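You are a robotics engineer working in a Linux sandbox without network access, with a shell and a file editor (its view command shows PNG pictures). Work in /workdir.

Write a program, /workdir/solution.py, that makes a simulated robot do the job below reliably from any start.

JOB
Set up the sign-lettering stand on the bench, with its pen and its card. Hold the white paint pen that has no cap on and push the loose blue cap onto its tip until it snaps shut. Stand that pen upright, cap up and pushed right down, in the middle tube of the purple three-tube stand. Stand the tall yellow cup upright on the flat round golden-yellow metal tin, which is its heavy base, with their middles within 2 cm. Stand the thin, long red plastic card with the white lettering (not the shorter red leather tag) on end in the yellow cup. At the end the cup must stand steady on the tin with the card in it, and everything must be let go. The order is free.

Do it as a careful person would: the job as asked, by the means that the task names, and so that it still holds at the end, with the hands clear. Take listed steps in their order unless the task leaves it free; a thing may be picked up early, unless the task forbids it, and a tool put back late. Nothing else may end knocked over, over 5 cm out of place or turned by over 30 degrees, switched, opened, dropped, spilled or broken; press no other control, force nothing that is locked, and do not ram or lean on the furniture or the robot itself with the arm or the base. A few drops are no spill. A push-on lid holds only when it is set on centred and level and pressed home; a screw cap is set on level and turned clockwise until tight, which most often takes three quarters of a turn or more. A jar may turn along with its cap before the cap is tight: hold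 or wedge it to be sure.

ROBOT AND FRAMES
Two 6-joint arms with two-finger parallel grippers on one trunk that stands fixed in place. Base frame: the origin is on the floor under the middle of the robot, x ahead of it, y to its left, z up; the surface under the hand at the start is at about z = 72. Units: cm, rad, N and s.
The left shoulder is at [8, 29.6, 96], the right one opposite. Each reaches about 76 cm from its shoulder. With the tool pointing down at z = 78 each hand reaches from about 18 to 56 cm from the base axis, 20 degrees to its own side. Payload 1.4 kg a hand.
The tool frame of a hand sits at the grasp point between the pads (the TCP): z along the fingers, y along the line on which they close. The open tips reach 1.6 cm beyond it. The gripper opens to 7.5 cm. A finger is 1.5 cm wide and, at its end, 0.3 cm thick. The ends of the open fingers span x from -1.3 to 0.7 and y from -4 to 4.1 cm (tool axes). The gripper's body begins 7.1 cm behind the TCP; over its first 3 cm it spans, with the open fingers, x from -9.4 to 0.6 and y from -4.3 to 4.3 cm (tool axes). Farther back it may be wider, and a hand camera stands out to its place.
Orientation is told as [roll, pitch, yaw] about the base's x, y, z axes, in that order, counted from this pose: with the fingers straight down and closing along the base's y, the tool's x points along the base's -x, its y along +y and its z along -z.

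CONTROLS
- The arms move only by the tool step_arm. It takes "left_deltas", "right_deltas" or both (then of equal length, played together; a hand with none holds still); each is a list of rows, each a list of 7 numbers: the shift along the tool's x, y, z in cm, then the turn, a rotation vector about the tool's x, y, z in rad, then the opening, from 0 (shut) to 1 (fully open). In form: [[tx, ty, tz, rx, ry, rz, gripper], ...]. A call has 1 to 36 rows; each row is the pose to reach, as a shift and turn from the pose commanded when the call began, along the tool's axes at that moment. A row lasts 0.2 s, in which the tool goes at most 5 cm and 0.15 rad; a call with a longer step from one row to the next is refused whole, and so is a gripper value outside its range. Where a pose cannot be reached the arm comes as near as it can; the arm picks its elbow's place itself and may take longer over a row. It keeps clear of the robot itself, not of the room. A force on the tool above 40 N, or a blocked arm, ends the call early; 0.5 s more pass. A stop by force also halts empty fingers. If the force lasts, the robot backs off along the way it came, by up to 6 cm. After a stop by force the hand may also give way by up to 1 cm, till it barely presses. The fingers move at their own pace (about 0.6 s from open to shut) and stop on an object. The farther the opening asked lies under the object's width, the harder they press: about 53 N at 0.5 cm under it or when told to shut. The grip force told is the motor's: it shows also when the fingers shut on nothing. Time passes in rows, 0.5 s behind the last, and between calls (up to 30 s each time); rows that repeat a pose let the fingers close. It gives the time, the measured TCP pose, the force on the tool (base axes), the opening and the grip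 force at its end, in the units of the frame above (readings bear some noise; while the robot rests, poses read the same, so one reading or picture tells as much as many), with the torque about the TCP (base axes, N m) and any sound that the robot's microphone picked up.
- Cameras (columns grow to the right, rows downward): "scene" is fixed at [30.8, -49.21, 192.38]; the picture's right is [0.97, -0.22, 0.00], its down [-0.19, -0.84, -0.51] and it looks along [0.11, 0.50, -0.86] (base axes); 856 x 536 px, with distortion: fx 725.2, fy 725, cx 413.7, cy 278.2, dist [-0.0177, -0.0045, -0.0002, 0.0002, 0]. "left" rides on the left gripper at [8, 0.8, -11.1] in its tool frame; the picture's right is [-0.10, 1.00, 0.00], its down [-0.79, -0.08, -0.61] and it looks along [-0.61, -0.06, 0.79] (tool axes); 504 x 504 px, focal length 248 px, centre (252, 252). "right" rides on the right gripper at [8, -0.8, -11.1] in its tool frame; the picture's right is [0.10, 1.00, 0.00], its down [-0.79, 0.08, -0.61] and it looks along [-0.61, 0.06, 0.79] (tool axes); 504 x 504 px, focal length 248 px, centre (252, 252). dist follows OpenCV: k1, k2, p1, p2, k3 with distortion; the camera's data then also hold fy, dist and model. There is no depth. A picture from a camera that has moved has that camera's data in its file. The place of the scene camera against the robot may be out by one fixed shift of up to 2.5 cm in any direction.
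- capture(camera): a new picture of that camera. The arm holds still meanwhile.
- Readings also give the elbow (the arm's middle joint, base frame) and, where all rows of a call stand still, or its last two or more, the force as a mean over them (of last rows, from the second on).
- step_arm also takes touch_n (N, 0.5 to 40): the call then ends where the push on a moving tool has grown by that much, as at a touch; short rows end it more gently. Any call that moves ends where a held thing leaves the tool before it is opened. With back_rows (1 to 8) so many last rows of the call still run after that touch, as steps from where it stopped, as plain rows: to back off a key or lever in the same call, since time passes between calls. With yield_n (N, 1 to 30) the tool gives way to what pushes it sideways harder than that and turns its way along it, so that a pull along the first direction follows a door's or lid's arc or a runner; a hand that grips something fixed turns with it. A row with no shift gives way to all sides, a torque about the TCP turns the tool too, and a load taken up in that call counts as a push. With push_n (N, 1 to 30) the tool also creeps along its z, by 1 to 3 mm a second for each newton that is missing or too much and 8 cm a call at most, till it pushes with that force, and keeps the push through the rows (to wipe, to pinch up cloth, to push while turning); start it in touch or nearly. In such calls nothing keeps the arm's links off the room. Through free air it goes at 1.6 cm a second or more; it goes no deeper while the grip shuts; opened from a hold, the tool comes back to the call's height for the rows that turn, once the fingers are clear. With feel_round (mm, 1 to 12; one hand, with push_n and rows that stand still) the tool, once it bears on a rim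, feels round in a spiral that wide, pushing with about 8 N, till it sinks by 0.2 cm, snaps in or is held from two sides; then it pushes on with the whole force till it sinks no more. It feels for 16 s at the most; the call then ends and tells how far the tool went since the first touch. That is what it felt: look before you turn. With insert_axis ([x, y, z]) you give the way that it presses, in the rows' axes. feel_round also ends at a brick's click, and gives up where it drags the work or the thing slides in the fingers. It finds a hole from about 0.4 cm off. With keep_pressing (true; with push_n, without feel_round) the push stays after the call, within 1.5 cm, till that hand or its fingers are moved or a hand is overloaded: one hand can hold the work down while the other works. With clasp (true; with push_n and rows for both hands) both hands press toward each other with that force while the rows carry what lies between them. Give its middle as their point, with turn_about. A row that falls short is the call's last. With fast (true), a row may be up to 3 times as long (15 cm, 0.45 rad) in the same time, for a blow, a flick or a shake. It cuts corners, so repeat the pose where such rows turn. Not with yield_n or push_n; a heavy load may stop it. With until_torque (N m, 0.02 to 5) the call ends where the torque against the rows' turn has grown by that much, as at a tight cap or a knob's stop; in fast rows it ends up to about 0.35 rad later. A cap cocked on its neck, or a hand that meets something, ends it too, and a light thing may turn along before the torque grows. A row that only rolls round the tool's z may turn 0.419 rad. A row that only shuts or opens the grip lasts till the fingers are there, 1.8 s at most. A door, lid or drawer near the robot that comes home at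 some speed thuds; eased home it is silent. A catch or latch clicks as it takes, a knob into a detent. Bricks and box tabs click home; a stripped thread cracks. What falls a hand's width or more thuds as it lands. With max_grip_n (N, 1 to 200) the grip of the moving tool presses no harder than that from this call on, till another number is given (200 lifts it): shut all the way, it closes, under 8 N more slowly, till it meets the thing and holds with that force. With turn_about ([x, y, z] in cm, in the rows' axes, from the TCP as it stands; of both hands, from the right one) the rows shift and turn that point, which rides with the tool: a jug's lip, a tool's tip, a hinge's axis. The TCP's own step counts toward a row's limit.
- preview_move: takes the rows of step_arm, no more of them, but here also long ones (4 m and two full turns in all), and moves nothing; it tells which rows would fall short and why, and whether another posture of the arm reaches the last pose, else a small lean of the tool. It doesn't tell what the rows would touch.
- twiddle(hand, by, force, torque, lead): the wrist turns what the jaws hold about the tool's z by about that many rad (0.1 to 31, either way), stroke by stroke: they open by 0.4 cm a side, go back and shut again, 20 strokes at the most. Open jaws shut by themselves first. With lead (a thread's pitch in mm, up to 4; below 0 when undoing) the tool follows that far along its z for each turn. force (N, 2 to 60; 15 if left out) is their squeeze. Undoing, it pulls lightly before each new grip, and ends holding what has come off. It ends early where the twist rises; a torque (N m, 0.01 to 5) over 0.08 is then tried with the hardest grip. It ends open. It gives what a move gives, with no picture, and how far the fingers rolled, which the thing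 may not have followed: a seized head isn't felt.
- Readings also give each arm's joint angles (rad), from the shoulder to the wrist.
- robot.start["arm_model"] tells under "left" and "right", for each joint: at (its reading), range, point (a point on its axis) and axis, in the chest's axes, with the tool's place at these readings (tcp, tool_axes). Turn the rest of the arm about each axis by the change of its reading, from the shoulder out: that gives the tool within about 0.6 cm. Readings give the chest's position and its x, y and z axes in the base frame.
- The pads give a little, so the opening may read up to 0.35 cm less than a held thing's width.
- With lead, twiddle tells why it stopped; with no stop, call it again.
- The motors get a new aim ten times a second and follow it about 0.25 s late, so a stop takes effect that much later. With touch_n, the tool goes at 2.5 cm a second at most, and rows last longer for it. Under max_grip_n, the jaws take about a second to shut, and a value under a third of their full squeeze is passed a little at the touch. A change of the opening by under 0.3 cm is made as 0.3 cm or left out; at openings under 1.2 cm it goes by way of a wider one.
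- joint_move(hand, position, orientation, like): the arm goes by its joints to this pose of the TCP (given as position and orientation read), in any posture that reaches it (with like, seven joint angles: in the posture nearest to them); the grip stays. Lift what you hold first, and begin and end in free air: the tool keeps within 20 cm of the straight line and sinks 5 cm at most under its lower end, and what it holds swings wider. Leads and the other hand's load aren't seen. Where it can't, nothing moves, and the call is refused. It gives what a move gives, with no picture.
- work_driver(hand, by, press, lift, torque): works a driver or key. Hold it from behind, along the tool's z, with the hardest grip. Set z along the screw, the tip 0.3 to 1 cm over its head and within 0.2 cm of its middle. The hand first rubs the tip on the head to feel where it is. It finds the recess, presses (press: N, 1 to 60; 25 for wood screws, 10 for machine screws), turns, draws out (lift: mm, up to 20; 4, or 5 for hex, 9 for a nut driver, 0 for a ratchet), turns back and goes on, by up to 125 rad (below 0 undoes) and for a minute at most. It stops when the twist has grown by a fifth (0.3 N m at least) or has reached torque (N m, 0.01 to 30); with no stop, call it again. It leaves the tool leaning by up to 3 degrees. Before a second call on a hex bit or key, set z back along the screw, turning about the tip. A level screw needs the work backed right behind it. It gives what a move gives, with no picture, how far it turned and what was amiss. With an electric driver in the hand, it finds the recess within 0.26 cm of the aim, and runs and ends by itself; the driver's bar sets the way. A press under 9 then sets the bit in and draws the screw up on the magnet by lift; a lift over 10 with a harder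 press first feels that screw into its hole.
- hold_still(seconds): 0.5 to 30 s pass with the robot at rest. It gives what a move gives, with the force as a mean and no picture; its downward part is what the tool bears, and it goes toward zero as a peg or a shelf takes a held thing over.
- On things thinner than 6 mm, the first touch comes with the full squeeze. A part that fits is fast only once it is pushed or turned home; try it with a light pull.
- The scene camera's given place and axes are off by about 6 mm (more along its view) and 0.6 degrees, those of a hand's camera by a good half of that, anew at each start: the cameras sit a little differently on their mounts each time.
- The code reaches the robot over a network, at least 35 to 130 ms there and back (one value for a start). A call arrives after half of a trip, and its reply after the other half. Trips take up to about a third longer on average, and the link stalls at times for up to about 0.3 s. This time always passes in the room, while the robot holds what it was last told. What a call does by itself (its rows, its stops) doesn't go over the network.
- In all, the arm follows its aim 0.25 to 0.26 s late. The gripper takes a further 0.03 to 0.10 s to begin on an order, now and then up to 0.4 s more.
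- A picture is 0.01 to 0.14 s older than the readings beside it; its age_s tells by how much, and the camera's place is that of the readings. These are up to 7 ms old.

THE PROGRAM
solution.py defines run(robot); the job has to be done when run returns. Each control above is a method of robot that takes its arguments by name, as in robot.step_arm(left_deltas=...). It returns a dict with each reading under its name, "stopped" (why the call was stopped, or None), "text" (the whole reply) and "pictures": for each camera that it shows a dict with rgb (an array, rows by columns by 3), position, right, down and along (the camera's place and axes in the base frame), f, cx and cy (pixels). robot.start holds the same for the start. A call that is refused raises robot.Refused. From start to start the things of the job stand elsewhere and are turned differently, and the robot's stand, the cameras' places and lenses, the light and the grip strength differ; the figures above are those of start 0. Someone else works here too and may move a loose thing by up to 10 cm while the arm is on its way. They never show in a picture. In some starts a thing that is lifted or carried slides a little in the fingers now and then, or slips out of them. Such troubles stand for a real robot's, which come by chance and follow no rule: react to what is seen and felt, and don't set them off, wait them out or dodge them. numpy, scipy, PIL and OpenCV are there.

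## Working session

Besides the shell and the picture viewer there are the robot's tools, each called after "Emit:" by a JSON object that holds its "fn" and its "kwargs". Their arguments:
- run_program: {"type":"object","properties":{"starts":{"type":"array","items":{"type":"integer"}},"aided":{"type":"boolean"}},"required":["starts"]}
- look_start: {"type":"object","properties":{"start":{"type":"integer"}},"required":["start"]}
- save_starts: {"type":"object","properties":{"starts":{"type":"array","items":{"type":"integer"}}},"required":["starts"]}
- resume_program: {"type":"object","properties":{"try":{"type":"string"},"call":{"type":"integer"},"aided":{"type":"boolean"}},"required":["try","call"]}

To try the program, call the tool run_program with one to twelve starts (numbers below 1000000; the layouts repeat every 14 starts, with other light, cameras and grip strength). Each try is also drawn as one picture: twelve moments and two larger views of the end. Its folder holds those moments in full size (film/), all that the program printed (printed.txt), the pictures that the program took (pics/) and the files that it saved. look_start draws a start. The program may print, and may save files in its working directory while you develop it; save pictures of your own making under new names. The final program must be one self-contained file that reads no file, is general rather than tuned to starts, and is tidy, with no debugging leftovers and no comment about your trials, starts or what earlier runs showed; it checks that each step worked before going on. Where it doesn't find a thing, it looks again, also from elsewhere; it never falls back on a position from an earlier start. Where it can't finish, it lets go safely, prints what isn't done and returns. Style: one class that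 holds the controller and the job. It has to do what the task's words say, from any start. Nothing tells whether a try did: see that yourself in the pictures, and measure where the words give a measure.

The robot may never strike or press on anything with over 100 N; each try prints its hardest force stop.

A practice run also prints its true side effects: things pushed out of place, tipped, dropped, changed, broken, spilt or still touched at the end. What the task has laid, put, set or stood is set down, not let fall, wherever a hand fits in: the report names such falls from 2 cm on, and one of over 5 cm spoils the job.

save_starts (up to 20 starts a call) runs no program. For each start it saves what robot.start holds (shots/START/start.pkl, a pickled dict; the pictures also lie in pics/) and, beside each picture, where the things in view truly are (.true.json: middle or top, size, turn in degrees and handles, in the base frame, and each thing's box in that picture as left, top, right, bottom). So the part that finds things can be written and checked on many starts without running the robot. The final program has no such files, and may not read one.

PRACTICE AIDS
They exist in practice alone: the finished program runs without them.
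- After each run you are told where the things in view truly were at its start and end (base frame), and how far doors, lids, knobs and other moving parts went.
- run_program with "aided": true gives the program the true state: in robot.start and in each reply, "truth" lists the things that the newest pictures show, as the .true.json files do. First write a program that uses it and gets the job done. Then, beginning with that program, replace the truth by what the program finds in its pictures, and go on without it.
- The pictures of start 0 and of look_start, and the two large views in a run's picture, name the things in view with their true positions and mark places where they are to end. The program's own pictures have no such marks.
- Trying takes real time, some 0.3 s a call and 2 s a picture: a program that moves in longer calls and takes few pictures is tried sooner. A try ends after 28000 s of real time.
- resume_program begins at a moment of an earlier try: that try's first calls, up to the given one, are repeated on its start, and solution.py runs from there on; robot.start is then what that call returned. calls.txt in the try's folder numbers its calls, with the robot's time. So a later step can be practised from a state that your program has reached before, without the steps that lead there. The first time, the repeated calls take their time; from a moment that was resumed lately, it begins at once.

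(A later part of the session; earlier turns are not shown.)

```bash
cd /workdir; cat dev/p2.py
```

```text
class SignStand:
    """The controller of both arms and the job. A step that goes wrong raises RuntimeError and is begun again."""

    def __init__(self, robot):
        self.robot = robot
        self.finger, self.fixed = gripper_parts()
        self.things = list(catalogue().values())
        self.stand, self.tin, self.cup, self.card, self.pen, self.cap = self.things
        self.cov = np.zeros((66, 66))
        for index, thing in enumerate(self.things):
            thing.span = slice(30 + 6 * index, 36 + 6 * index)
        self.hands = self.left, self.right = self.make_hand("left", 1, 0), self.make_hand("right", -1, 15)
        self.heard, self.view, self.capped, self.card_in = "", None, False, False

    # ---------------------------------------------------------------- the arms' state

    def make_hand(self, name, side, first):
        """A hand's error is made of six joint offsets, the six joints' play and a shift."""
        start = self.robot.start
        picture, reading = start["pictures"][name], self.reading(name, start)
        arm = arm_model(start["arm_model"][name], np.array(start["chest position"]))
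        angles = inverse(arm, reading)[0][0]
        body = picture["rgb"][440:500, 215:290].mean((0, 1))
        hand = Record(name=name, side=side, arm=arm, angles=angles, aim=angles, error=np.zeros(15), load=None,
                      span=slice(first, first + 15), width=start[f"{name}_width"], opening=FULL_OPENING,
                      gain=(np.array([0.97, 1, 1.05]) * body[1] / body).astype(np.float32),
                      nominal_mount=inv(reading) @ self.camera_pose(picture))
        hand.mount = self.calibrate(hand, develop(picture, hand.gain))
        spread = np.diag(np.r_[JOINT_OFFSET, JOINT_PLAY, [0.6] * 3])
        spread[12:, :6] = -forward(arm, angles)[1][:3] * JOINT_OFFSET
        self.cov[hand.span, hand.span] = spread @ spread.T
        return hand

    @staticmethod
    def reading(name, reply):
        axes = Rotation.from_euler("xyz", reply[f"{name}_orientation"]).as_matrix()
        return pose(reply[f"{name}_position"], axes) @ turn(Y, 180)

    @staticmethod
    def camera_pose(picture):
        axes = np.c_[picture["right"], picture["down"], picture["along"]]
        return pose(picture["position"], Rotation.from_matrix(axes).as_matrix())

    @staticmethod
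    def calibrate(hand, view):
        """Finds where the camera really sits from the outline of the open fingers."""
        share = (np.arange(6) + 0.5)[:, None, None] / 6
        prior = np.diag(np.repeat([0.35, 0.005], 3) ** -2.0)
        frame = nominal = inv(hand.nominal_mount)
        for reach in (14, 10, 6, 4, 3, 2):
            weight, pull = prior.copy(), -prior @ twist(nominal, frame)
            for side in (1, -1):
                corners = apply(frame, (FINGER + Y * hand.width / 2) * [1, side, 1])
                points = (corners[:-1] * share + corners[1:] * (1 - share)).reshape(-1, 3)
                sides = np.tile(np.diff(project(view, corners), axis=0), (6, 1))
                normals = sides[:, ::-1] * [-side, side] / norm(sides, axis=1)[:, None]
                pixels = project(view, points)
                offsets, found = find_edges(view, pixels, normals, np.full(len(points), "dark"), reach)
                trust = found * (pixels[:, 1] < 292) * np.minimum(norm(sides, axis=1) / 9, 4) / (1 + (4 * offsets / reach) ** 2)
                slopes = edge_slopes(view, points, normals, frame[:3, 3])
                weight += slopes.T @ (slopes * trust[:, None])
                pull += slopes.T @ (trust * offsets)
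            frame = nudge(frame, np.linalg.solve(weight, pull))
        return inv(frame)

    def follow(self, hand, reading):
        """Takes a new reading in. What was known of the joints' play fades as they move."""
        angles = inverse(hand.arm, reading)[0][0]
        moved = np.abs(angles - hand.angles).sum()
        kept = np.exp(-moved / 0.6) * (0.9 if moved > 0.012 else 1)
        offsets = np.arange(6) + hand.span.start
        play = offsets + 6
        hand.angles = angles
        hand.error[6:12] *= kept
        self.cov[play] *= kept
        self.cov[:, play] *= kept
        self.cov[play, play] += JOINT_PLAY ** 2 * (1 - kept ** 2)
        self.cov[offsets, offsets] += 0.002 ** 2 * moved

    @staticmethod
    def kinematics(hand, angles):
        frame, jacobian = forward(hand.arm, angles + hand.error[:6] + hand.error[6:12])
        return pose(hand.error[12:]) @ frame, jacobian

    def tool(self, hand):
        """Where the tool truly is."""
        return self.kinematics(hand, hand.angles)[0]

    @staticmethod
    def solve(hand, frames):
        """The joint readings that bring the tool to these true poses, and their margin to the arm's limits."""
        angles, stretch = inverse(hand.arm, pose(-hand.error[12:]) @ frames)
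        angles -= hand.error[:6] + hand.error[6:12]
        margins = np.c_[angles - hand.arm.limits[:, 0], hand.arm.limits[:, 1] - angles, np.sin(angles[:, 4]) - 0.2]
        return angles, np.minimum(margins.min(1) - 0.02, stretch)

    def other(self, hand):
        return self.right if hand is self.left else self.left

    def where(self, thing):
        return thing.pose if thing.holder is None else self.tool(thing.holder) @ thing.pose

    @staticmethod
    def bottom(thing, frames):
        """The height of a thing's lowest point at these poses."""
        return frames[..., 2, 3] + (frames[..., 2, :3] @ np.vstack([part.cover for part in thing.parts]).T).min(-1)

    def hand_bodies(self, hand, tool, width):
        """The four pieces of the fingers and then the fixed parts, each with its pose."""
        fingers = [tool @ np.diag([1, side, 1, 1]) @ pose(Y * width / 2) for side in (1, -1)]
        return list(product(fingers, self.finger)) + [(tool, part) for part in self.fixed]

    def bodies(self, skip):
        """The convex bodies of all hands and known things but these."""
        skip = [id(item) for item in skip]
        found = [(self.where(thing), part) for thing in self.things for part in thing.parts
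                 if thing.pose is not None and id(thing) not in skip]
        for hand in self.hands:
            if id(hand) not in skip:
                found += self.hand_bodies(hand, self.tool(hand), hand.width)
        return found

    # ---------------------------------------------------------------- seeing

    def settle_at(self, thing, frame, holder, freedom):
        """Gives a thing a new pose, in the holder's axes if it has one, and says how far it may stray from it."""
        thing.pose, thing.holder, thing.freedom, thing.doubt = frame, holder, np.diag(np.array(freedom, float)), 0
        if holder is not None:
            thing.freedom[:3, 3:] = np.cross(np.diag(freedom[3:]), frame[:3, 3] - PADS).T
        self.loosen(thing)

    def loosen(self, thing):
        self.cov[thing.span] = self.cov[:, thing.span] = 0
        self.cov[thing.span, thing.span] = thing.freedom @ thing.freedom.T

    def relate(self, hand, thing):
        """The thing's pose in this hand's camera, and how that depends on the filter's state."""
        world, slopes = self.where(thing), np.zeros((6, len(self.cov)))
        slopes[:, thing.span] = np.kron(np.eye(2), world[:3, :3] @ thing.pose[:3, :3].T)
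        for mover, sign in ((thing.holder, 1), (hand, -1)):
            if mover is not None:
                tool, jacobian = self.kinematics(mover, mover.angles)
                carry = np.eye(6)
                carry[:3, 3:] = np.cross(world[:3, 3] - tool[:3, 3], np.eye(3))
                slopes[:, mover.span] += sign * carry @ np.c_[jacobian, jacobian, np.eye(6, 3)]
        camera = inv(self.tool(hand) @ hand.mount)
        return camera @ world, np.kron(np.eye(2), camera[:3, :3]) @ slopes

    def fit(self, view, thing, guess, reaches):
        """Fits a thing's outline to the picture, beginning at a guess of its pose."""
        start, slopes = self.relate(view.hand, Record(**{**vars(thing), **vars(guess)}))
        free = slopes[:, thing.span] @ guess.freedom
        prior = inv(slopes @ self.cov @ slopes.T + free @ free.T + 1e-5 * np.eye(6))
        match, frame = Record(guess=guess), start
        for reach in reaches:
            points, normals, colours = outline(view, thing, frame)
            own = [part.planes @ inv(frame) + [0, 0, 0, 0.05] for part in thing.parts]
            shown = in_sight(view, points, view.screens + own) & in_sight(view, 3 * points, view.camouflage)
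            if thing.holder is view.hand:  # blue turns black in the shade between the fingers
                shown &= (colours != "blue") | (apply(view.hand.mount, points)[:, 2] > 0.2)
            if shown.sum() < 14 or norm(frame[:3, 3]) > 55:
                return NO_MATCH
            points, normals, colours = points[shown], normals[shown], colours[shown]
            offsets, found = find_edges(view, project(view, points), normals, colours, reach)
            rows = edge_slopes(view, points, normals, frame[:3, 3])
            if thing.round:
                rows[:, 3:] -= np.outer(rows[:, 3:] @ frame[:3, 2], frame[:3, 2])
            trust = found * np.where(colours == "white", 0.35, 1) / (1 + (3 * offsets / reach) ** 2) / (0.12 + found.sum() / 200)
            match.frame, match.share, match.rows, match.offsets, match.trust = frame, shown.mean(), rows, offsets, trust
            match.points, match.colours, match.normals = points, colours, normals
            match.good = found * (np.abs(offsets) < max(1.3, reach - 1))
            step = np.linalg.solve(prior + rows.T @ (rows * trust[:, None]),
                                   rows.T @ (trust * offsets) - prior @ twist(start, frame))
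            frame = nudge(frame, step)
        along = match.normals @ np.linalg.eigh(match.normals.T @ match.normals)[1]
        side = 2 * np.abs(along).argmax(1) + (along.sum(1) > 0)
        groups = [side == index for index in range(4)] + [match.colours == colour for colour in set(match.colours)]
        weakest = min((match.good[group].sum() + 2) / (group.sum() + 2) for group in groups)
        match.quality = 0.7 * match.good.mean() + 0.3 * weakest + 0.15 * (match.colours == "white").mean()
        return match

    def guesses(self, view, thing, rests):
        """Poses worth trying for a thing that isn't where it was thought to be."""
        if thing.holder is not None:
            return [Record(pose=pose(PADS) @ turn(Y, angle) @ pose(-PADS) @ thing.pose @ pose(slide * Z), freedom=thing.freedom)
                    for angle in (-40, -25, -12, 0, 12, 25, 40) for slide in (-1.5, -0.7, 0, 0.7, 1.5)]
        camera, found = self.tool(view.hand) @ view.hand.mount, []
        if thing.round and thing.support is not None and thing.support.pose is not None:
            seated = thing.support.pose @ pose((thing.support.seat - thing.foot) * Z)
            shifts = grid((-1.5, 0, 1.5), (-1.5, 0, 1.5), [0]).T if thing is self.cup else [np.zeros(3)]
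            found += [Record(pose=pose(shift) @ seated, freedom=np.diag(self.leeway(thing))) for shift in shifts]
        for rest, (middle, area) in product(rests, blobs(view, thing.colour)):
            ray = camera[:3, :3] @ np.r_[(middle - view.centre) / view.focal, 1]
            depth = (BENCH + apply(rest, thing.mark)[2] - camera[2, 3]) / min(ray[2], -0.05)
            place = camera[:3, 3] + depth * ray
            if depth * norm(ray) > 48 or not thing.patch[0] < area * (depth / view.focal) ** 2 / norm(ray) < thing.patch[1]:
                continue
            if thing.pose is not None and norm((place - thing.pose[:3, 3])[:2]) > 16 + 8 * thing.doubt:
                continue
            yaws = [0] if thing.round and rest[2, 2] > 0.9 else np.arange(0, 360 if thing.mark.any() else 180, 10)
            for frame in turn(Z, yaws) @ rest:
                frame[:3, 3] = place - frame[:3, :3] @ thing.mark
                found.append(Record(pose=frame, freedom=np.diag(ON_BENCH)))
        return found

    @staticmethod
    def leeway(thing):
        """How far a thing that has been stood on or in its support may stray."""
        return (0.5, 0.5, 0.3, 0.15, 0.15, 0.3) if thing.support.rim > thing.support.seat else (1.5, 1.5, 0.1, 0.01, 0.01, 0)

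    def possible(self, thing, frame):
        """Whether a thing can be at this pose without reaching into the tin."""
        if thing is self.tin or thing.holder is not None or self.tin.pose is None:
            return True
        points = apply(inv(self.tin.pose) @ frame, np.vstack([part.cover for part in thing.parts]))
        return not ((norm(points[:, :2], axis=1) < 3) & (points[:, 2] < 0)).any()

    def sight(self, view, thing, sought):
        """Looks for one thing in a picture and tells whether it was seen. Doubt grows if its place is plainly empty."""
        camera = self.tool(view.hand) @ view.hand.mount
        fingers = self.hand_bodies(view.hand, self.tool(view.hand), view.hand.width)[:4]
        others = self.bodies([thing, view.hand] + [each for each in self.things if each.doubt])

        def screens(bodies, margin):
            return [part.planes @ inv(frame) @ camera - [0, 0, 0, margin] for frame, part in bodies]

        view.screens = screens(fingers, 0.06) + screens(others, 0.3)
        view.camouflage = screens([body for body in others if body[1].colour == thing.colour == "yellow"], 0.3)
        least_quality, least_share = (0.6, 0.15) if thing.holder else (0.72 if sought else 0.82, 0.3)
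        near = NO_MATCH
        if thing.pose is not None:
            known = Record(pose=thing.pose, freedom=thing.freedom)
            near = self.fit(view, thing, known, (4, 3, 2, 2))
            if near.share < least_share and thing.holder:
                return False
            wide = near if near.quality > 0.9 else self.fit(view, thing, known, (18, 12, 8, 5, 3, 2, 2))
            for match in (wide, near) if wide.quality > near.quality + 0.08 else (near, wide):
                if match.quality > least_quality and match.share > least_share and self.fuse(view, thing, match):
                    return True
        missing = near.share > 0.5 and near.quality < 0.35
        if not (sought or missing or thing.pose is None):
            return False
        guesses = self.guesses(view, thing, thing.rests if sought else thing.rests[:1])
        rough = sorted((self.fit(view, thing, guess, (10, 5)) for guess in guesses), key=lambda m: -m.quality)
        fine = [self.fit(view, thing, match.guess, (10, 8, 5, 4, 3, 2, 2)) for match in rough[:5] if match.quality > 0.25]
        for match in sorted(fine, key=lambda m: -m.quality * min(m.share, 0.8)):
            if match.quality > least_quality + 0.04 and match.share > 1.8 * least_share and self.possible(thing, camera @ match.frame):
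                before = thing.pose, thing.freedom
                thing.pose, thing.freedom = match.guess.pose, match.guess.freedom
                self.loosen(thing)
                if self.fuse(view, thing, match):
                    return True
                thing.pose, thing.freedom = before
        if near.share > least_share and near.good.mean() > 0.6:
            return self.fuse(view, thing, near)
        thing.doubt = max(thing.doubt, int(missing))
        return False

    def fuse(self, view, thing, match):
        """Takes a fitted pose into the filter. One that is far from what was known means that the thing has moved."""
        system = np.c_[np.ones(len(match.rows)), match.rows, match.offsets] * np.sqrt(match.trust)[:, None]
        system = np.linalg.qr(np.vstack([system, np.eye(1, 8) / 0.3]), mode="r")[1:7]  # edges may all lie a bit out or in
        root, measured = system[:, 1:7], system[:, 7]
        floor = root @ np.c_[np.diag(np.repeat([0.02, 0.004], 3)), np.r_[0.008 * match.frame[:3, 3], 0, 0, 0]]
        noise = np.eye(6) + floor @ floor.T

        def compare():
            frame, slopes = self.relate(view.hand, thing)
            gap = twist(match.frame, frame)
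            if thing.round:
                gap[3:] = swing(match.frame[:3, 2], frame[:3, 2])
            return measured - root @ gap, root @ slopes

        surprise, slopes = compare()
        own = slopes[:, thing.span] @ thing.freedom
        expected = slopes @ self.cov @ slopes.T + noise
        match.misfit = surprise @ np.linalg.solve(expected, surprise)
        if surprise @ np.linalg.solve(expected + own @ own.T, surprise) > 50:
            return False
        if match.misfit > 25:
            if thing.holder is None and match.share < 0.5:
                return False
            self.loosen(thing)
        total = np.zeros(len(self.cov))
        for _ in range(3):
            surprise, slopes = compare()
            gain = np.linalg.solve(slopes @ self.cov @ slopes.T + noise, slopes @ self.cov).T
            step = gain @ (surprise + slopes @ total) - total
            total += step
            for hand in self.hands:
                hand.error += step[hand.span]
            for each in self.things:
                if each.pose is not None:
                    each.pose = nudge(each.pose, step[each.span])
        self.cov -= gain @ slopes @ self.cov
        self.cov = (self.cov + self.cov.T) / 2
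        thing.doubt = 0
        return True

    def look(self, hand, *wanted):
        """Takes a picture, updates what it shows and tells whether all the wanted things were seen."""
        reply = self.robot.capture(camera=hand.name)
        self.heard += reply["text"]
        picture = reply["pictures"][hand.name]
        self.follow(hand, self.camera_pose(picture) @ inv(hand.nominal_mount))
        return self.study(hand, picture, wanted)

    def study(self, hand, picture, wanted):
        self.view = develop(picture, hand.gain)
        self.view.hand, complete = hand, True
        for thing in sorted(self.things, key=lambda thing: thing.holder is not hand):
            sought = any(thing is each for each in wanted)
            complete &= self.sight(self.view, thing, sought) or not sought
        return complete

    # ---------------------------------------------------------------- moving

    def drive(self, paths, **options):
        """Plays rows of joint angles, given as (hand, rows) with rows of equal length. Returns why it stopped, if it did."""
        for first in range(0, len(paths[0][1]), 24):
            for hand, path in paths:
                origin = inv(forward(hand.arm, hand.aim)[0])
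                steps = [twist(np.eye(4), origin @ forward(hand.arm, row)[0]) for row in path[first:first + 24]]
                options[f"{hand.name}_deltas"] = [[*map(float, step), hand.opening / FULL_OPENING] for step in steps]
            reply = self.robot.step_arm(**options)
            for hand, path in paths:
                hand.aim = path[first:first + 24][-1]
            self.note(reply)
            stopped = reply["stopped"] or ("out of reach" if "out of reach" in reply["text"] else None)
            if stopped:
                for hand, _ in paths:
                    hand.aim = hand.angles
            for hand in self.hands:
                if hand.load is not None and hand.width < max(hand.held_width - 0.4, hand.held_width / 2):
                    self.lose(hand)
            if stopped:
                return stopped
        return None

    def note(self, reply):
        self.heard += reply["text"]
        for hand in self.hands:
            hand.width = reply[f"{hand.name}_width"]
            self.follow(hand, self.reading(hand.name, reply))

    def path(self, hand, route, pace):
        """Rows of joint angles through these poses, straight where the arm allows it; None if one is out of reach."""
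        rows, start = [hand.angles], self.tool(hand)
        for end in route:
            gap = twist(start, end)
            count = 1 + int(1.5 * max(norm(gap[:3]) / pace, norm(gap[3:]) / 0.1))
            share = np.linspace(0, 1, count + 1)[1:]
            angles, margin = self.solve(hand, np.array([nudge(start, gap * s * s * (3 - 2 * s)) for s in share]))
            if margin[-1] < -0.015:
                return None
            if margin.min() < -0.015 or np.abs(np.diff(np.vstack([rows[-1], angles]), axis=0)).max() > 0.25:
                change = angles[-1] - rows[-1]
                share = np.linspace(0, 1, 2 + int(1.5 * np.abs(change) @ np.maximum(np.array([60, 55, 50, 25, 22, 5]) / pace, 10)))[1:]
                angles = rows[-1] + np.outer(share * share * (3 - 2 * share), change)
            rows += list(angles)
            start = end
        return np.array(rows[1:])

    def play(self, hand, rows):
        """Plays a path with as much lead as the joints' friction takes away."""
        previous, lead, aims = hand.angles, np.clip(hand.aim - hand.angles, -FRICTION_LAG, FRICTION_LAG), []
        extra = hand.aim - hand.angles - lead
        count = int(np.abs(extra).sum() / 0.04)
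        aims += [hand.aim - extra * (index + 1) / (count + 1) for index in range(count)]
        for row in rows:
            lead = np.clip(lead + 4 * (row - previous), -FRICTION_LAG, FRICTION_LAG)
            aims.append(row + lead)
            previous = row
        stopped = self.drive([(hand, aims + aims[-1:])])
        if stopped:
            raise RuntimeError(f"the {hand.name} arm was stopped: {stopped}")

    def move(self, hand, goal, pace=1.5, within=None):
        """Goes straight to a pose, and if asked to corrects what friction leaves over."""
        rows = self.path(hand, [goal], pace)
        if rows is None:
            raise RuntimeError("a pose is out of reach")
        self.play(hand, rows)
        if within:
            self.trim(hand, rows[-1], within)

    def trim(self, hand, angles, within):
        point = np.zeros(3) if hand.load is None else hand.load.pose[:3, 3]
        for _ in range(6):
            if norm(apply(self.kinematics(hand, angles)[0], point) - apply(self.tool(hand), point)) < within:
                return
            error, lead = angles - hand.angles, hand.aim - hand.angles
            needed = np.sign(error) * np.clip(lead * np.sign(error), 0.7 * FRICTION_LAG, 3 * FRICTION_LAG)
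            if self.drive([(hand, [np.where(np.abs(error) > 0.0015, angles + needed, hand.aim)] * 2)]):
                return

    def clearance(self, hand, frames, width, obstacles, sag=0.0):
        """For each pose, the least distance of the hand and its load, which may sag, from the obstacles, and of the
        hand's body from the bench and the trunk. The bench beyond the stand is taken to be full of other things."""
        own = [apply(frame, part.cover) for frame, part in self.hand_bodies(hand, np.eye(4), width)]
        load = [apply(hand.load.pose, part.cover) for part in hand.load.parts] if hand.load else []
        points = np.array([apply(frame, np.vstack(own + load + load)) for frame in frames])
        room = np.where(points[..., 2] < BENCH - 0.6, -0.5, 5.0)
        points[:, sum(map(len, own + load)):, 2] -= sag
        body = slice(sum(map(len, own[:4])), sum(map(len, own)))
        clutter = 0 if self.stand.pose is None else 8 * ramp(points[:, body, 0] - self.stand.pose[0, 3], 5, 10)
        trunk = TRUNK_FRONT - 5 * ramp(points[:, body, 2], 88, 94)
        room[:, body] = np.minimum(np.minimum(points[:, body, 2] - BENCH - clutter, points[:, body, 0] - trunk), 5)
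        for frame, part in obstacles:
            corners = apply(frame, part.corners)
            near = ((points > corners.min(0) - 3) & (points < corners.max(0) + 3)).all(2)
            if near.any():
                planes = part.planes @ inv(frame)
                room[near] = np.minimum(room[near], (points[near] @ planes[:, :3].T + planes[:, 3]).max(1))
        return room.min(1)

    def travel(self, hand, goal):
        """Goes to a pose by the lowest way that keeps clear of the things and the other hand."""
        start, obstacles = self.tool(hand), self.bodies([hand, hand.load])
        gap, width = twist(start, goal), max(hand.width, hand.opening)
        ends, sag = np.array([start[:3, 3], goal[:3, 3]]), HOVER - 1.5
        end_room, lower = self.clearance(hand, [start, goal], width, obstacles, sag), (start, goal)[ends[:, 2].argmin()]
        least = BENCH + 11 - lower[2, 3] if hand.load is None else BENCH + HOVER - self.bottom(hand.load, lower @ hand.load.pose)
        least = max(least, 0) * (norm(gap[:2]) > 6)
        best, pace = (np.inf, None), 1.6 if hand.load else 3
        lifts = (0, 2, 5, 9, 14)
        detours = sorted(product(lifts, np.outer((0, -4, -8, -12, -16), X)), key=lambda way: 2 * way[0] + norm(way[1]))
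        for lift, shift in detours + list(product(lifts, (8 * hand.side * Y, 4 * X))):
            route = [start] + [pose(shift) @ nudge(start, gap * share) for share in (0.2, 0.8) if shift.any()] + [goal]
            route = [pose(max(0, lower[2, 3] + least + lift - frame[2, 3]) * Z) @ frame for frame in route]
            route = [frame for frame in route if self.solve(hand, frame)[1][0] > -0.01] + [goal]
            route = [frame for frame, before in zip(route, [start] + route) if norm(frame - before) > 0.01]
            rows = self.path(hand, route or [goal], pace)
            if rows is None:
                continue
            frames = self.kinematics(hand, rows)[0]
            room, away = self.clearance(hand, frames, width, obstacles, sag), norm(frames[:, None, :2, 3] - ends[:, :2], axis=2)
            shortfall = (np.maximum(np.minimum((end_room - 0.3 + 0.35 * away).min(1), 1.8) - room, 0) ** 2).sum()
            if shortfall < best[0] and (room > np.minimum((end_room - 0.5 + away).min(1), 0.2)).all():
                best = shortfall, rows
            if best[0] < 0.05:
                break
        if best[1] is None:
            raise RuntimeError(f"the {hand.name} hand has no clear way")
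        self.play(hand, best[1])

    def choose(self, options, cost, skip=(), width=None):
        """The index of the best of several ways to do something. Each (hand, poses) must be in reach and clear."""
        obstacles = self.bodies([*skip, *self.hands, *(hand.load for hand in self.hands)])
        for hand, frames in options:
            angles, margin = self.solve(hand, frames)
            twisted = 0.3 * (angles[:, 5] ** 2 + (angles[:, 4] - np.pi / 2) ** 2)
            cost = cost + np.where(margin > 0.01, 5 * ramp(margin, 0.3, 0) ** 2 + twisted, np.inf) / len(options)
        best, lowest = None, np.inf
        for index in np.argsort(cost)[:400]:
            if cost[index] >= lowest:
                break
            room = min(self.clearance(hand, [frames[index]], width or hand.width, obstacles)[0] for hand, frames in options)
            total = cost[index] + 10 * ramp(room, 3, 0) ** 2
            if room > 0.3 and total < lowest:
                best, lowest = index, total
        return best

    def grip(self, hand, opening, squeeze=None):
        hand.opening = float(np.clip(opening, 0, FULL_OPENING))
        self.drive([(hand, [hand.aim] * 3)], **({"max_grip_n": squeeze} if squeeze else {}))

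    def relax(self, *hands):
        """Takes away whatever the hands press with."""
        count = 2 + int(max(np.abs(hand.aim - hand.angles).sum() for hand in hands) / 0.05)
        self.drive([(hand, np.linspace(hand.aim, hand.angles, count + 1)[1:]) for hand in hands])
```

```bash
cd /workdir; sed -n 1,260p dev/p3.py
```

```text
    # ---------------------------------------------------------------- finding things

    def make_way(self, hand, place):
        """Takes the other hand aside if it is near the place where this one is to work."""
        other = self.other(hand)
        tool = self.tool(other)
        if other.side * (tool[1, 3] - place[1]) > 22:
            return
        if other.load is None:
            self.park(other, place[1] + 26 * other.side)
            return
        x, z, yaw = grid((36, 41, 46), (6, 10, 15), range(-90, 91, 30))
        aside = pose(np.c_[x, np.full(len(x), place[1] + 24 * other.side), BENCH + z]) @ turn(Z, yaw) @ pose(axes=tool[:3, :3])
        best = self.choose([(other, aside)], z / 5 + np.abs(yaw) / 30 + np.abs(x - tool[0, 3]) / 10)
        if best is None:
            raise RuntimeError(f"the {other.name} hand can't make way")
        self.travel(other, aside[best])

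    def park(self, hand, y=0.0):
        self.travel(hand, hand_pose([33, hand.side * max(26, hand.side * y), BENCH + 24], 0, 15))

    def inspect(self, hand, place, distance, slant=20):
        """Brings a hand's camera over a place, if it can."""
        yaw, tilt = grid(range(-120, 121, 15), (0, 10, 20, 30, 45))
        frames = hand_pose(place, yaw, tilt) @ pose([-1.5, 0, -distance])
        best = self.choose([(hand, frames)], np.abs(tilt - slant) / 8)
        if best is not None:
            self.make_way(hand, frames[best, :3, 3])
            self.travel(hand, frames[best])
        return best is not None

    def nearest_first(self, place):
        return sorted(self.hands, key=lambda hand: 30 * (hand.load is not None) - hand.side * place[1])

    def find(self, thing):
        """Looks for a thing where it was last known, and then all over the bench."""
        places = list(grid((46, 56, 36), (-16, 16, 0, -32, 32), [BENCH]).T)
        if thing.pose is not None:
            last = thing.pose[:3, 3].copy()
            places = [last] + sorted(places, key=lambda place: norm(place - last))
        for place in places:
            hand = next((hand for hand in self.nearest_first(place) if self.inspect(hand, place, 16)), None)
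            if hand is not None and self.look(hand, thing):
                return
            thing.doubt += 1
        raise RuntimeError(f"the {thing.name} is not to be found")

    def locate(self, thing):
        if thing.pose is None or thing.doubt:
            self.find(thing)

    def survey(self):
        for hand in self.hands:
            self.study(hand, self.robot.start["pictures"][hand.name], ())
        for hand, y in ((self.left, 26), (self.right, -24), (self.right, -6), (self.left, 12)):
            if self.inspect(hand, [49, y, BENCH], 17):
                self.look(hand)
        for thing in self.things:
            self.locate(thing)

    # ---------------------------------------------------------------- handling things

    def upright(self, thing):
        return self.where(thing)[2, 2] > 0.9

    def girth(self, thing):
        """How wide a thing is between the fingers that pick it up."""
        return CARD_THICKNESS if thing is self.card and abs(thing.pose[2, 1]) > 0.7 else thing.width

    def grips(self, hand, thing):
        """Poses of the tool for picking a thing up, and what speaks against each. An upright thing is taken by its
        top end; a lying one so that this end stays free."""
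        if self.upright(thing):
            yaw, tilt = grid(range(-120, 121, 10), range(10, 46, 4))
            return hand_pose(apply(thing.pose, thing.handle * Z), yaw, tilt) @ pose(0.3 * X), ((tilt - 29) / 8) ** 2
        way, tilt, shift = grid((1, -1), range(-10, 46, 5), (0, 1.3, -1.5, -3, -4.3) if thing is self.pen else [0])
        along = shift + {"card": -2.0 * way, "cup": -2.5, "cap": -1.4, "pen": -0.6}[thing.name]
        places = apply(thing.pose, np.outer(along, Z))
        places[:, 2] = BENCH + 0.55 * np.abs(np.sin(np.radians(tilt))) + 2 * (thing is self.cup)
        cost = np.where(way * (along - shift) < 0, ((tilt - 22) / 14) ** 2, 6 + (tilt / 8) ** 2) + 3 * np.abs(shift)
        return hand_pose(places, heading(thing.pose[:3, 2]) + 90 - 90 * way, tilt) @ pose([-0.11, 0, -1.63]), cost

    def plan_grip(self, hand, thing):
        """The best grip as a pose in the thing's axes, with the opening for it; None if there is none."""
        frames, cost = self.grips(hand, thing)
        if self.upright(thing) and thing.support is not None:  # the same grip has to do at the support
            start, end = (each.pose[:3, 3] - hand.arm.point[0] for each in (thing, thing.support))
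            there = pose(apply(thing.support.pose, (thing.support.rim + HOVER - thing.foot) * Z))
            carried = there @ turn(Z, heading(end) - heading(start)) @ pose(-thing.pose[:3, 3]) @ frames
            cost = cost + 20 * ramp(self.solve(hand, carried)[1], 0.12, 0)
        for opening in np.minimum(self.girth(thing) + np.array([2, 1]), FULL_OPENING):
            best = self.choose([(hand, frames), (hand, frames @ pose(-RETREAT * Z))], cost, [thing], opening)
            if best is not None:
                return inv(thing.pose) @ frames[best], opening
        return None, None

    def close_in(self, hand, thing, grasp, distances):
        """Goes toward a grip in steps, looking before each and after the last. False if the thing has gone elsewhere."""
        goal = self.where(thing) @ grasp
        for distance in (*distances, None):
            if not self.look(hand, thing):
                return False
            change, goal = twist(goal, self.where(thing) @ grasp), self.where(thing) @ grasp
            if norm(change[:3]) > (0.7 if distance is None else 2.5) or norm(change[3:]) > 0.2:
                return False
            if distance is not None:
                self.move(hand, goal @ pose(-distance * Z), within=0.15)
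        return True

    def take(self, hand, thing):
        """Picks a thing up. False if this hand can't get at it."""
        self.lay_down(hand)
        for _ in range(4):
            self.locate(thing)
            grasp, opening = self.plan_grip(hand, thing)
            if grasp is None:
                return False
            self.make_way(hand, thing.pose[:3, 3])
            self.grip(hand, opening)
            self.travel(hand, thing.pose @ grasp @ pose(-RETREAT * Z))
            if self.close_in(hand, thing, grasp, (4, 0.7)):
                self.move(hand, pose(-0.2 * Z * (not self.upright(thing))) @ thing.pose @ grasp, pace=0.4)
                if self.grasp(hand, thing, self.girth(thing)):
                    self.move(hand, pose(1.5 * Z) @ self.tool(hand), pace=0.8)
                    self.look(hand, thing)
                    return True
            self.back_off(hand, 4)
            thing.doubt = 0 if self.look(hand, thing) else 1
        raise RuntimeError(f"the {thing.name} couldn't be picked up")

    def pick_up(self, thing, first):
        """Gets a thing into a hand: into this one, if it can get at it."""
        if thing.holder is None and not (self.take(first, thing) or self.take(self.other(first), thing)):
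            raise RuntimeError(f"the {thing.name} can't be gripped")

    def fetch(self, hand, thing):
        """Gets a thing into this hand. If it is out of reach, the other hand brings it nearer."""
        self.pick_up(thing, hand)
        if thing.holder is not hand:
            self.lay_down(thing.holder)
            if not self.take(hand, thing):
                raise RuntimeError(f"the {thing.name} can't be gripped")

    def hold_by_top(self, thing, hand):
        """Gets a thing held by its top end, in this hand if that may be. A lying one has to go through both hands."""
        if thing.holder is None:
            self.locate(thing)
            if self.upright(thing):
                self.pick_up(thing, hand)
            else:
                self.fetch(self.other(hand), thing)
        if thing.pose[2, 2] > -0.6 or thing is self.card and thing.holder.held_width > 1:
            self.hand_over(thing)

    def grasp(self, hand, thing, width):
        """Shuts the fingers on a thing, which centres it between them. They open again if the width is wrong."""
        opening = hand.opening
        self.grip(hand, 0, 25 if thing is self.card and width > 1 else 200)
        if not max(width - 0.4, 0.06) < hand.width < width + 0.25:
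            self.grip(hand, opening)
            return False
        frame = inv(self.tool(hand)) @ self.where(thing)
        if thing.round:
            straighten = swing(frame[:3, 2], frame[:3, 2] * [1, 0, 1])
        else:
            across = frame[:3, np.abs(frame[1, :2]).argmax()]
            straighten = swing(across, Y * np.sign(across[1]))
        self.settle_at(thing, nudge(frame, np.r_[0, -frame[1, 3], 0, straighten]), hand, IN_HAND)
        hand.load, hand.held_width = thing, hand.width
        return True

    def lose(self, hand):
        thing, hand.load = hand.load, None
        if thing.holder is hand:
            self.settle_at(thing, pose([*self.where(thing)[:2, 3], BENCH]) @ thing.rests[-1], None, ON_BENCH)
            thing.doubt = 1
        raise RuntimeError(f"the {thing.name} has slipped out of the {hand.name} hand")

    def back_off(self, hand, distance):
        """Draws the fingers back along themselves, as far as the arm allows."""
        frames = self.tool(hand) @ pose(np.outer(np.linspace(0, -distance, 8), Z))
        allowed = (self.solve(hand, frames)[1] > -0.01) & (self.clearance(hand, frames, hand.width, []) > -1)
        self.move(hand, frames[np.cumprod(allowed[1:]).sum()], pace=0.8)

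    def release(self, hand):
        """Opens the fingers a little and draws them off the load."""
        hand.load = None
        self.grip(hand, hand.width + (1.0 if hand.width < 1 else 1.6))
        self.back_off(hand, RETREAT)

    def lay_down(self, hand):
        """Sets the load, if there is one, on a free spot in front of the stand, where both hands reach."""
        thing = hand.load
        if thing is None:
            return
        rests = [rest @ turn(Z, roll) for rest in thing.rests
                 for roll in range(0, 360, 360 if rest[2, 2] > 0.9 else 30 if thing.round else 180)]
        x, y, yaw, slant, index = grid((-12, -8, -4), range(-15, 16, 3), range(0, 360, 15), (0, -15, 15, -30, 30), range(len(rests)))
        rests = np.array(rests)[index.astype(int)]
        frames = pose(np.c_[self.stand.pose[0, 3] + x, y, BENCH + 0 * x]) @ turn(Z, yaw) @ turn(Y, slant) @ rests
        frames[:, 2, 3] += BENCH - self.bottom(thing, frames)
        cost = np.abs(slant) + ((y + 3 * hand.side) / 6) ** 2 + (frames[:, 0, 3] - 44) ** 2 / 30 - 2 * frames[:, :2, 2].sum(1)
        cost += 20 * (np.abs(rests[:, 2, 3] - thing.rests[0][2, 3]) > 0.1)
        tools = frames @ inv(thing.pose)
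        best = self.choose([(hand, tools), (hand, tools @ pose(-RETREAT * Z))], cost)
        if best is None:
            raise RuntimeError(f"there is no place for the {thing.name}")
        self.make_way(hand, frames[best, :3, 3])
        self.travel(hand, pose(2.5 * Z) @ tools[best])
        self.look(hand, thing)
        self.move(hand, pose(-0.2 * Z) @ frames[best] @ inv(thing.pose), pace=0.4)
        self.relax(hand)
        self.settle_at(thing, pose([*self.where(thing)[:2, 3], BENCH]) @ turn(Z, yaw[best]) @ rests[best], None, ON_BENCH)
        self.release(hand)
        thing.doubt = 0 if self.look(hand, thing) else 1

    @staticmethod
    def above(thing, height, yaw):
        """The tool's pose that has its load upright, with the foot this high over the middle of the support."""
        return pose(thing.support.pose[:3, 3] + (height - thing.foot) * Z) @ turn(Z, yaw) @ inv(thing.pose)

    def offset(self, thing):
        """Where a thing's foot is, from the middle of its support."""
        return apply(self.where(thing), thing.foot * Z) - thing.support.pose[:3, 3]

    def plan_put(self, thing):
        """The best turn of a held thing for standing it on its support; None if there is none."""
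        self.locate(thing.support)
        yaws = np.arange(0, 360, 8)
        ways = [(thing.holder, self.above(thing, height, yaws)) for height in (thing.support.seat + 1, thing.support.rim + HOVER)]
        best = self.choose(ways, np.zeros(len(yaws)), [thing.support])
        return None if best is None else yaws[best]

    def put(self, thing, sink):
        """Stands a held thing on its support, aiming so much lower than the seat. Returns the hand that did it."""
        hand, support = thing.holder, thing.support
        yaw, place = self.plan_put(thing), support.pose[:3, 3]
        if yaw is None:
            self.lay_down(hand)
            raise RuntimeError(f"the {thing.name} can't be brought to the {support.name} in this grip")
        self.make_way(hand, place)
        self.travel(hand, self.above(thing, support.rim + HOVER, yaw))
        if not self.look(hand, support, thing) and not self.look(self.other(hand), support):
            support.doubt = 1
        for _ in range(5):
            if support.doubt or norm(support.pose[:3, 3] - place) > 2:
                raise RuntimeError(f"the {support.name} isn't where it was")
            if self.offset(thing)[2] < support.rim + 1.2 and norm(self.offset(thing)[:2]) < support.tolerance:
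                break
            self.move(hand, self.above(thing, support.rim + 0.6, yaw), pace=0.8, within=0.6 * support.tolerance)
            self.look(hand, support, thing)
        if support.rim > support.seat:
            self.move(hand, self.above(thing, support.rim - 1.5, yaw), pace=0.3)
            if self.offset(thing)[2] > support.rim - 0.8:
                raise RuntimeError(f"the {thing.name} has caught on the rim of the {support.name}")
        self.move(hand, self.above(thing, support.seat - sink, yaw), pace=0.5)
        self.relax(hand)
        self.settle_at(thing, self.above(thing, support.seat, yaw) @ thing.pose, None, self.leeway(thing))
        self.release(hand)
```

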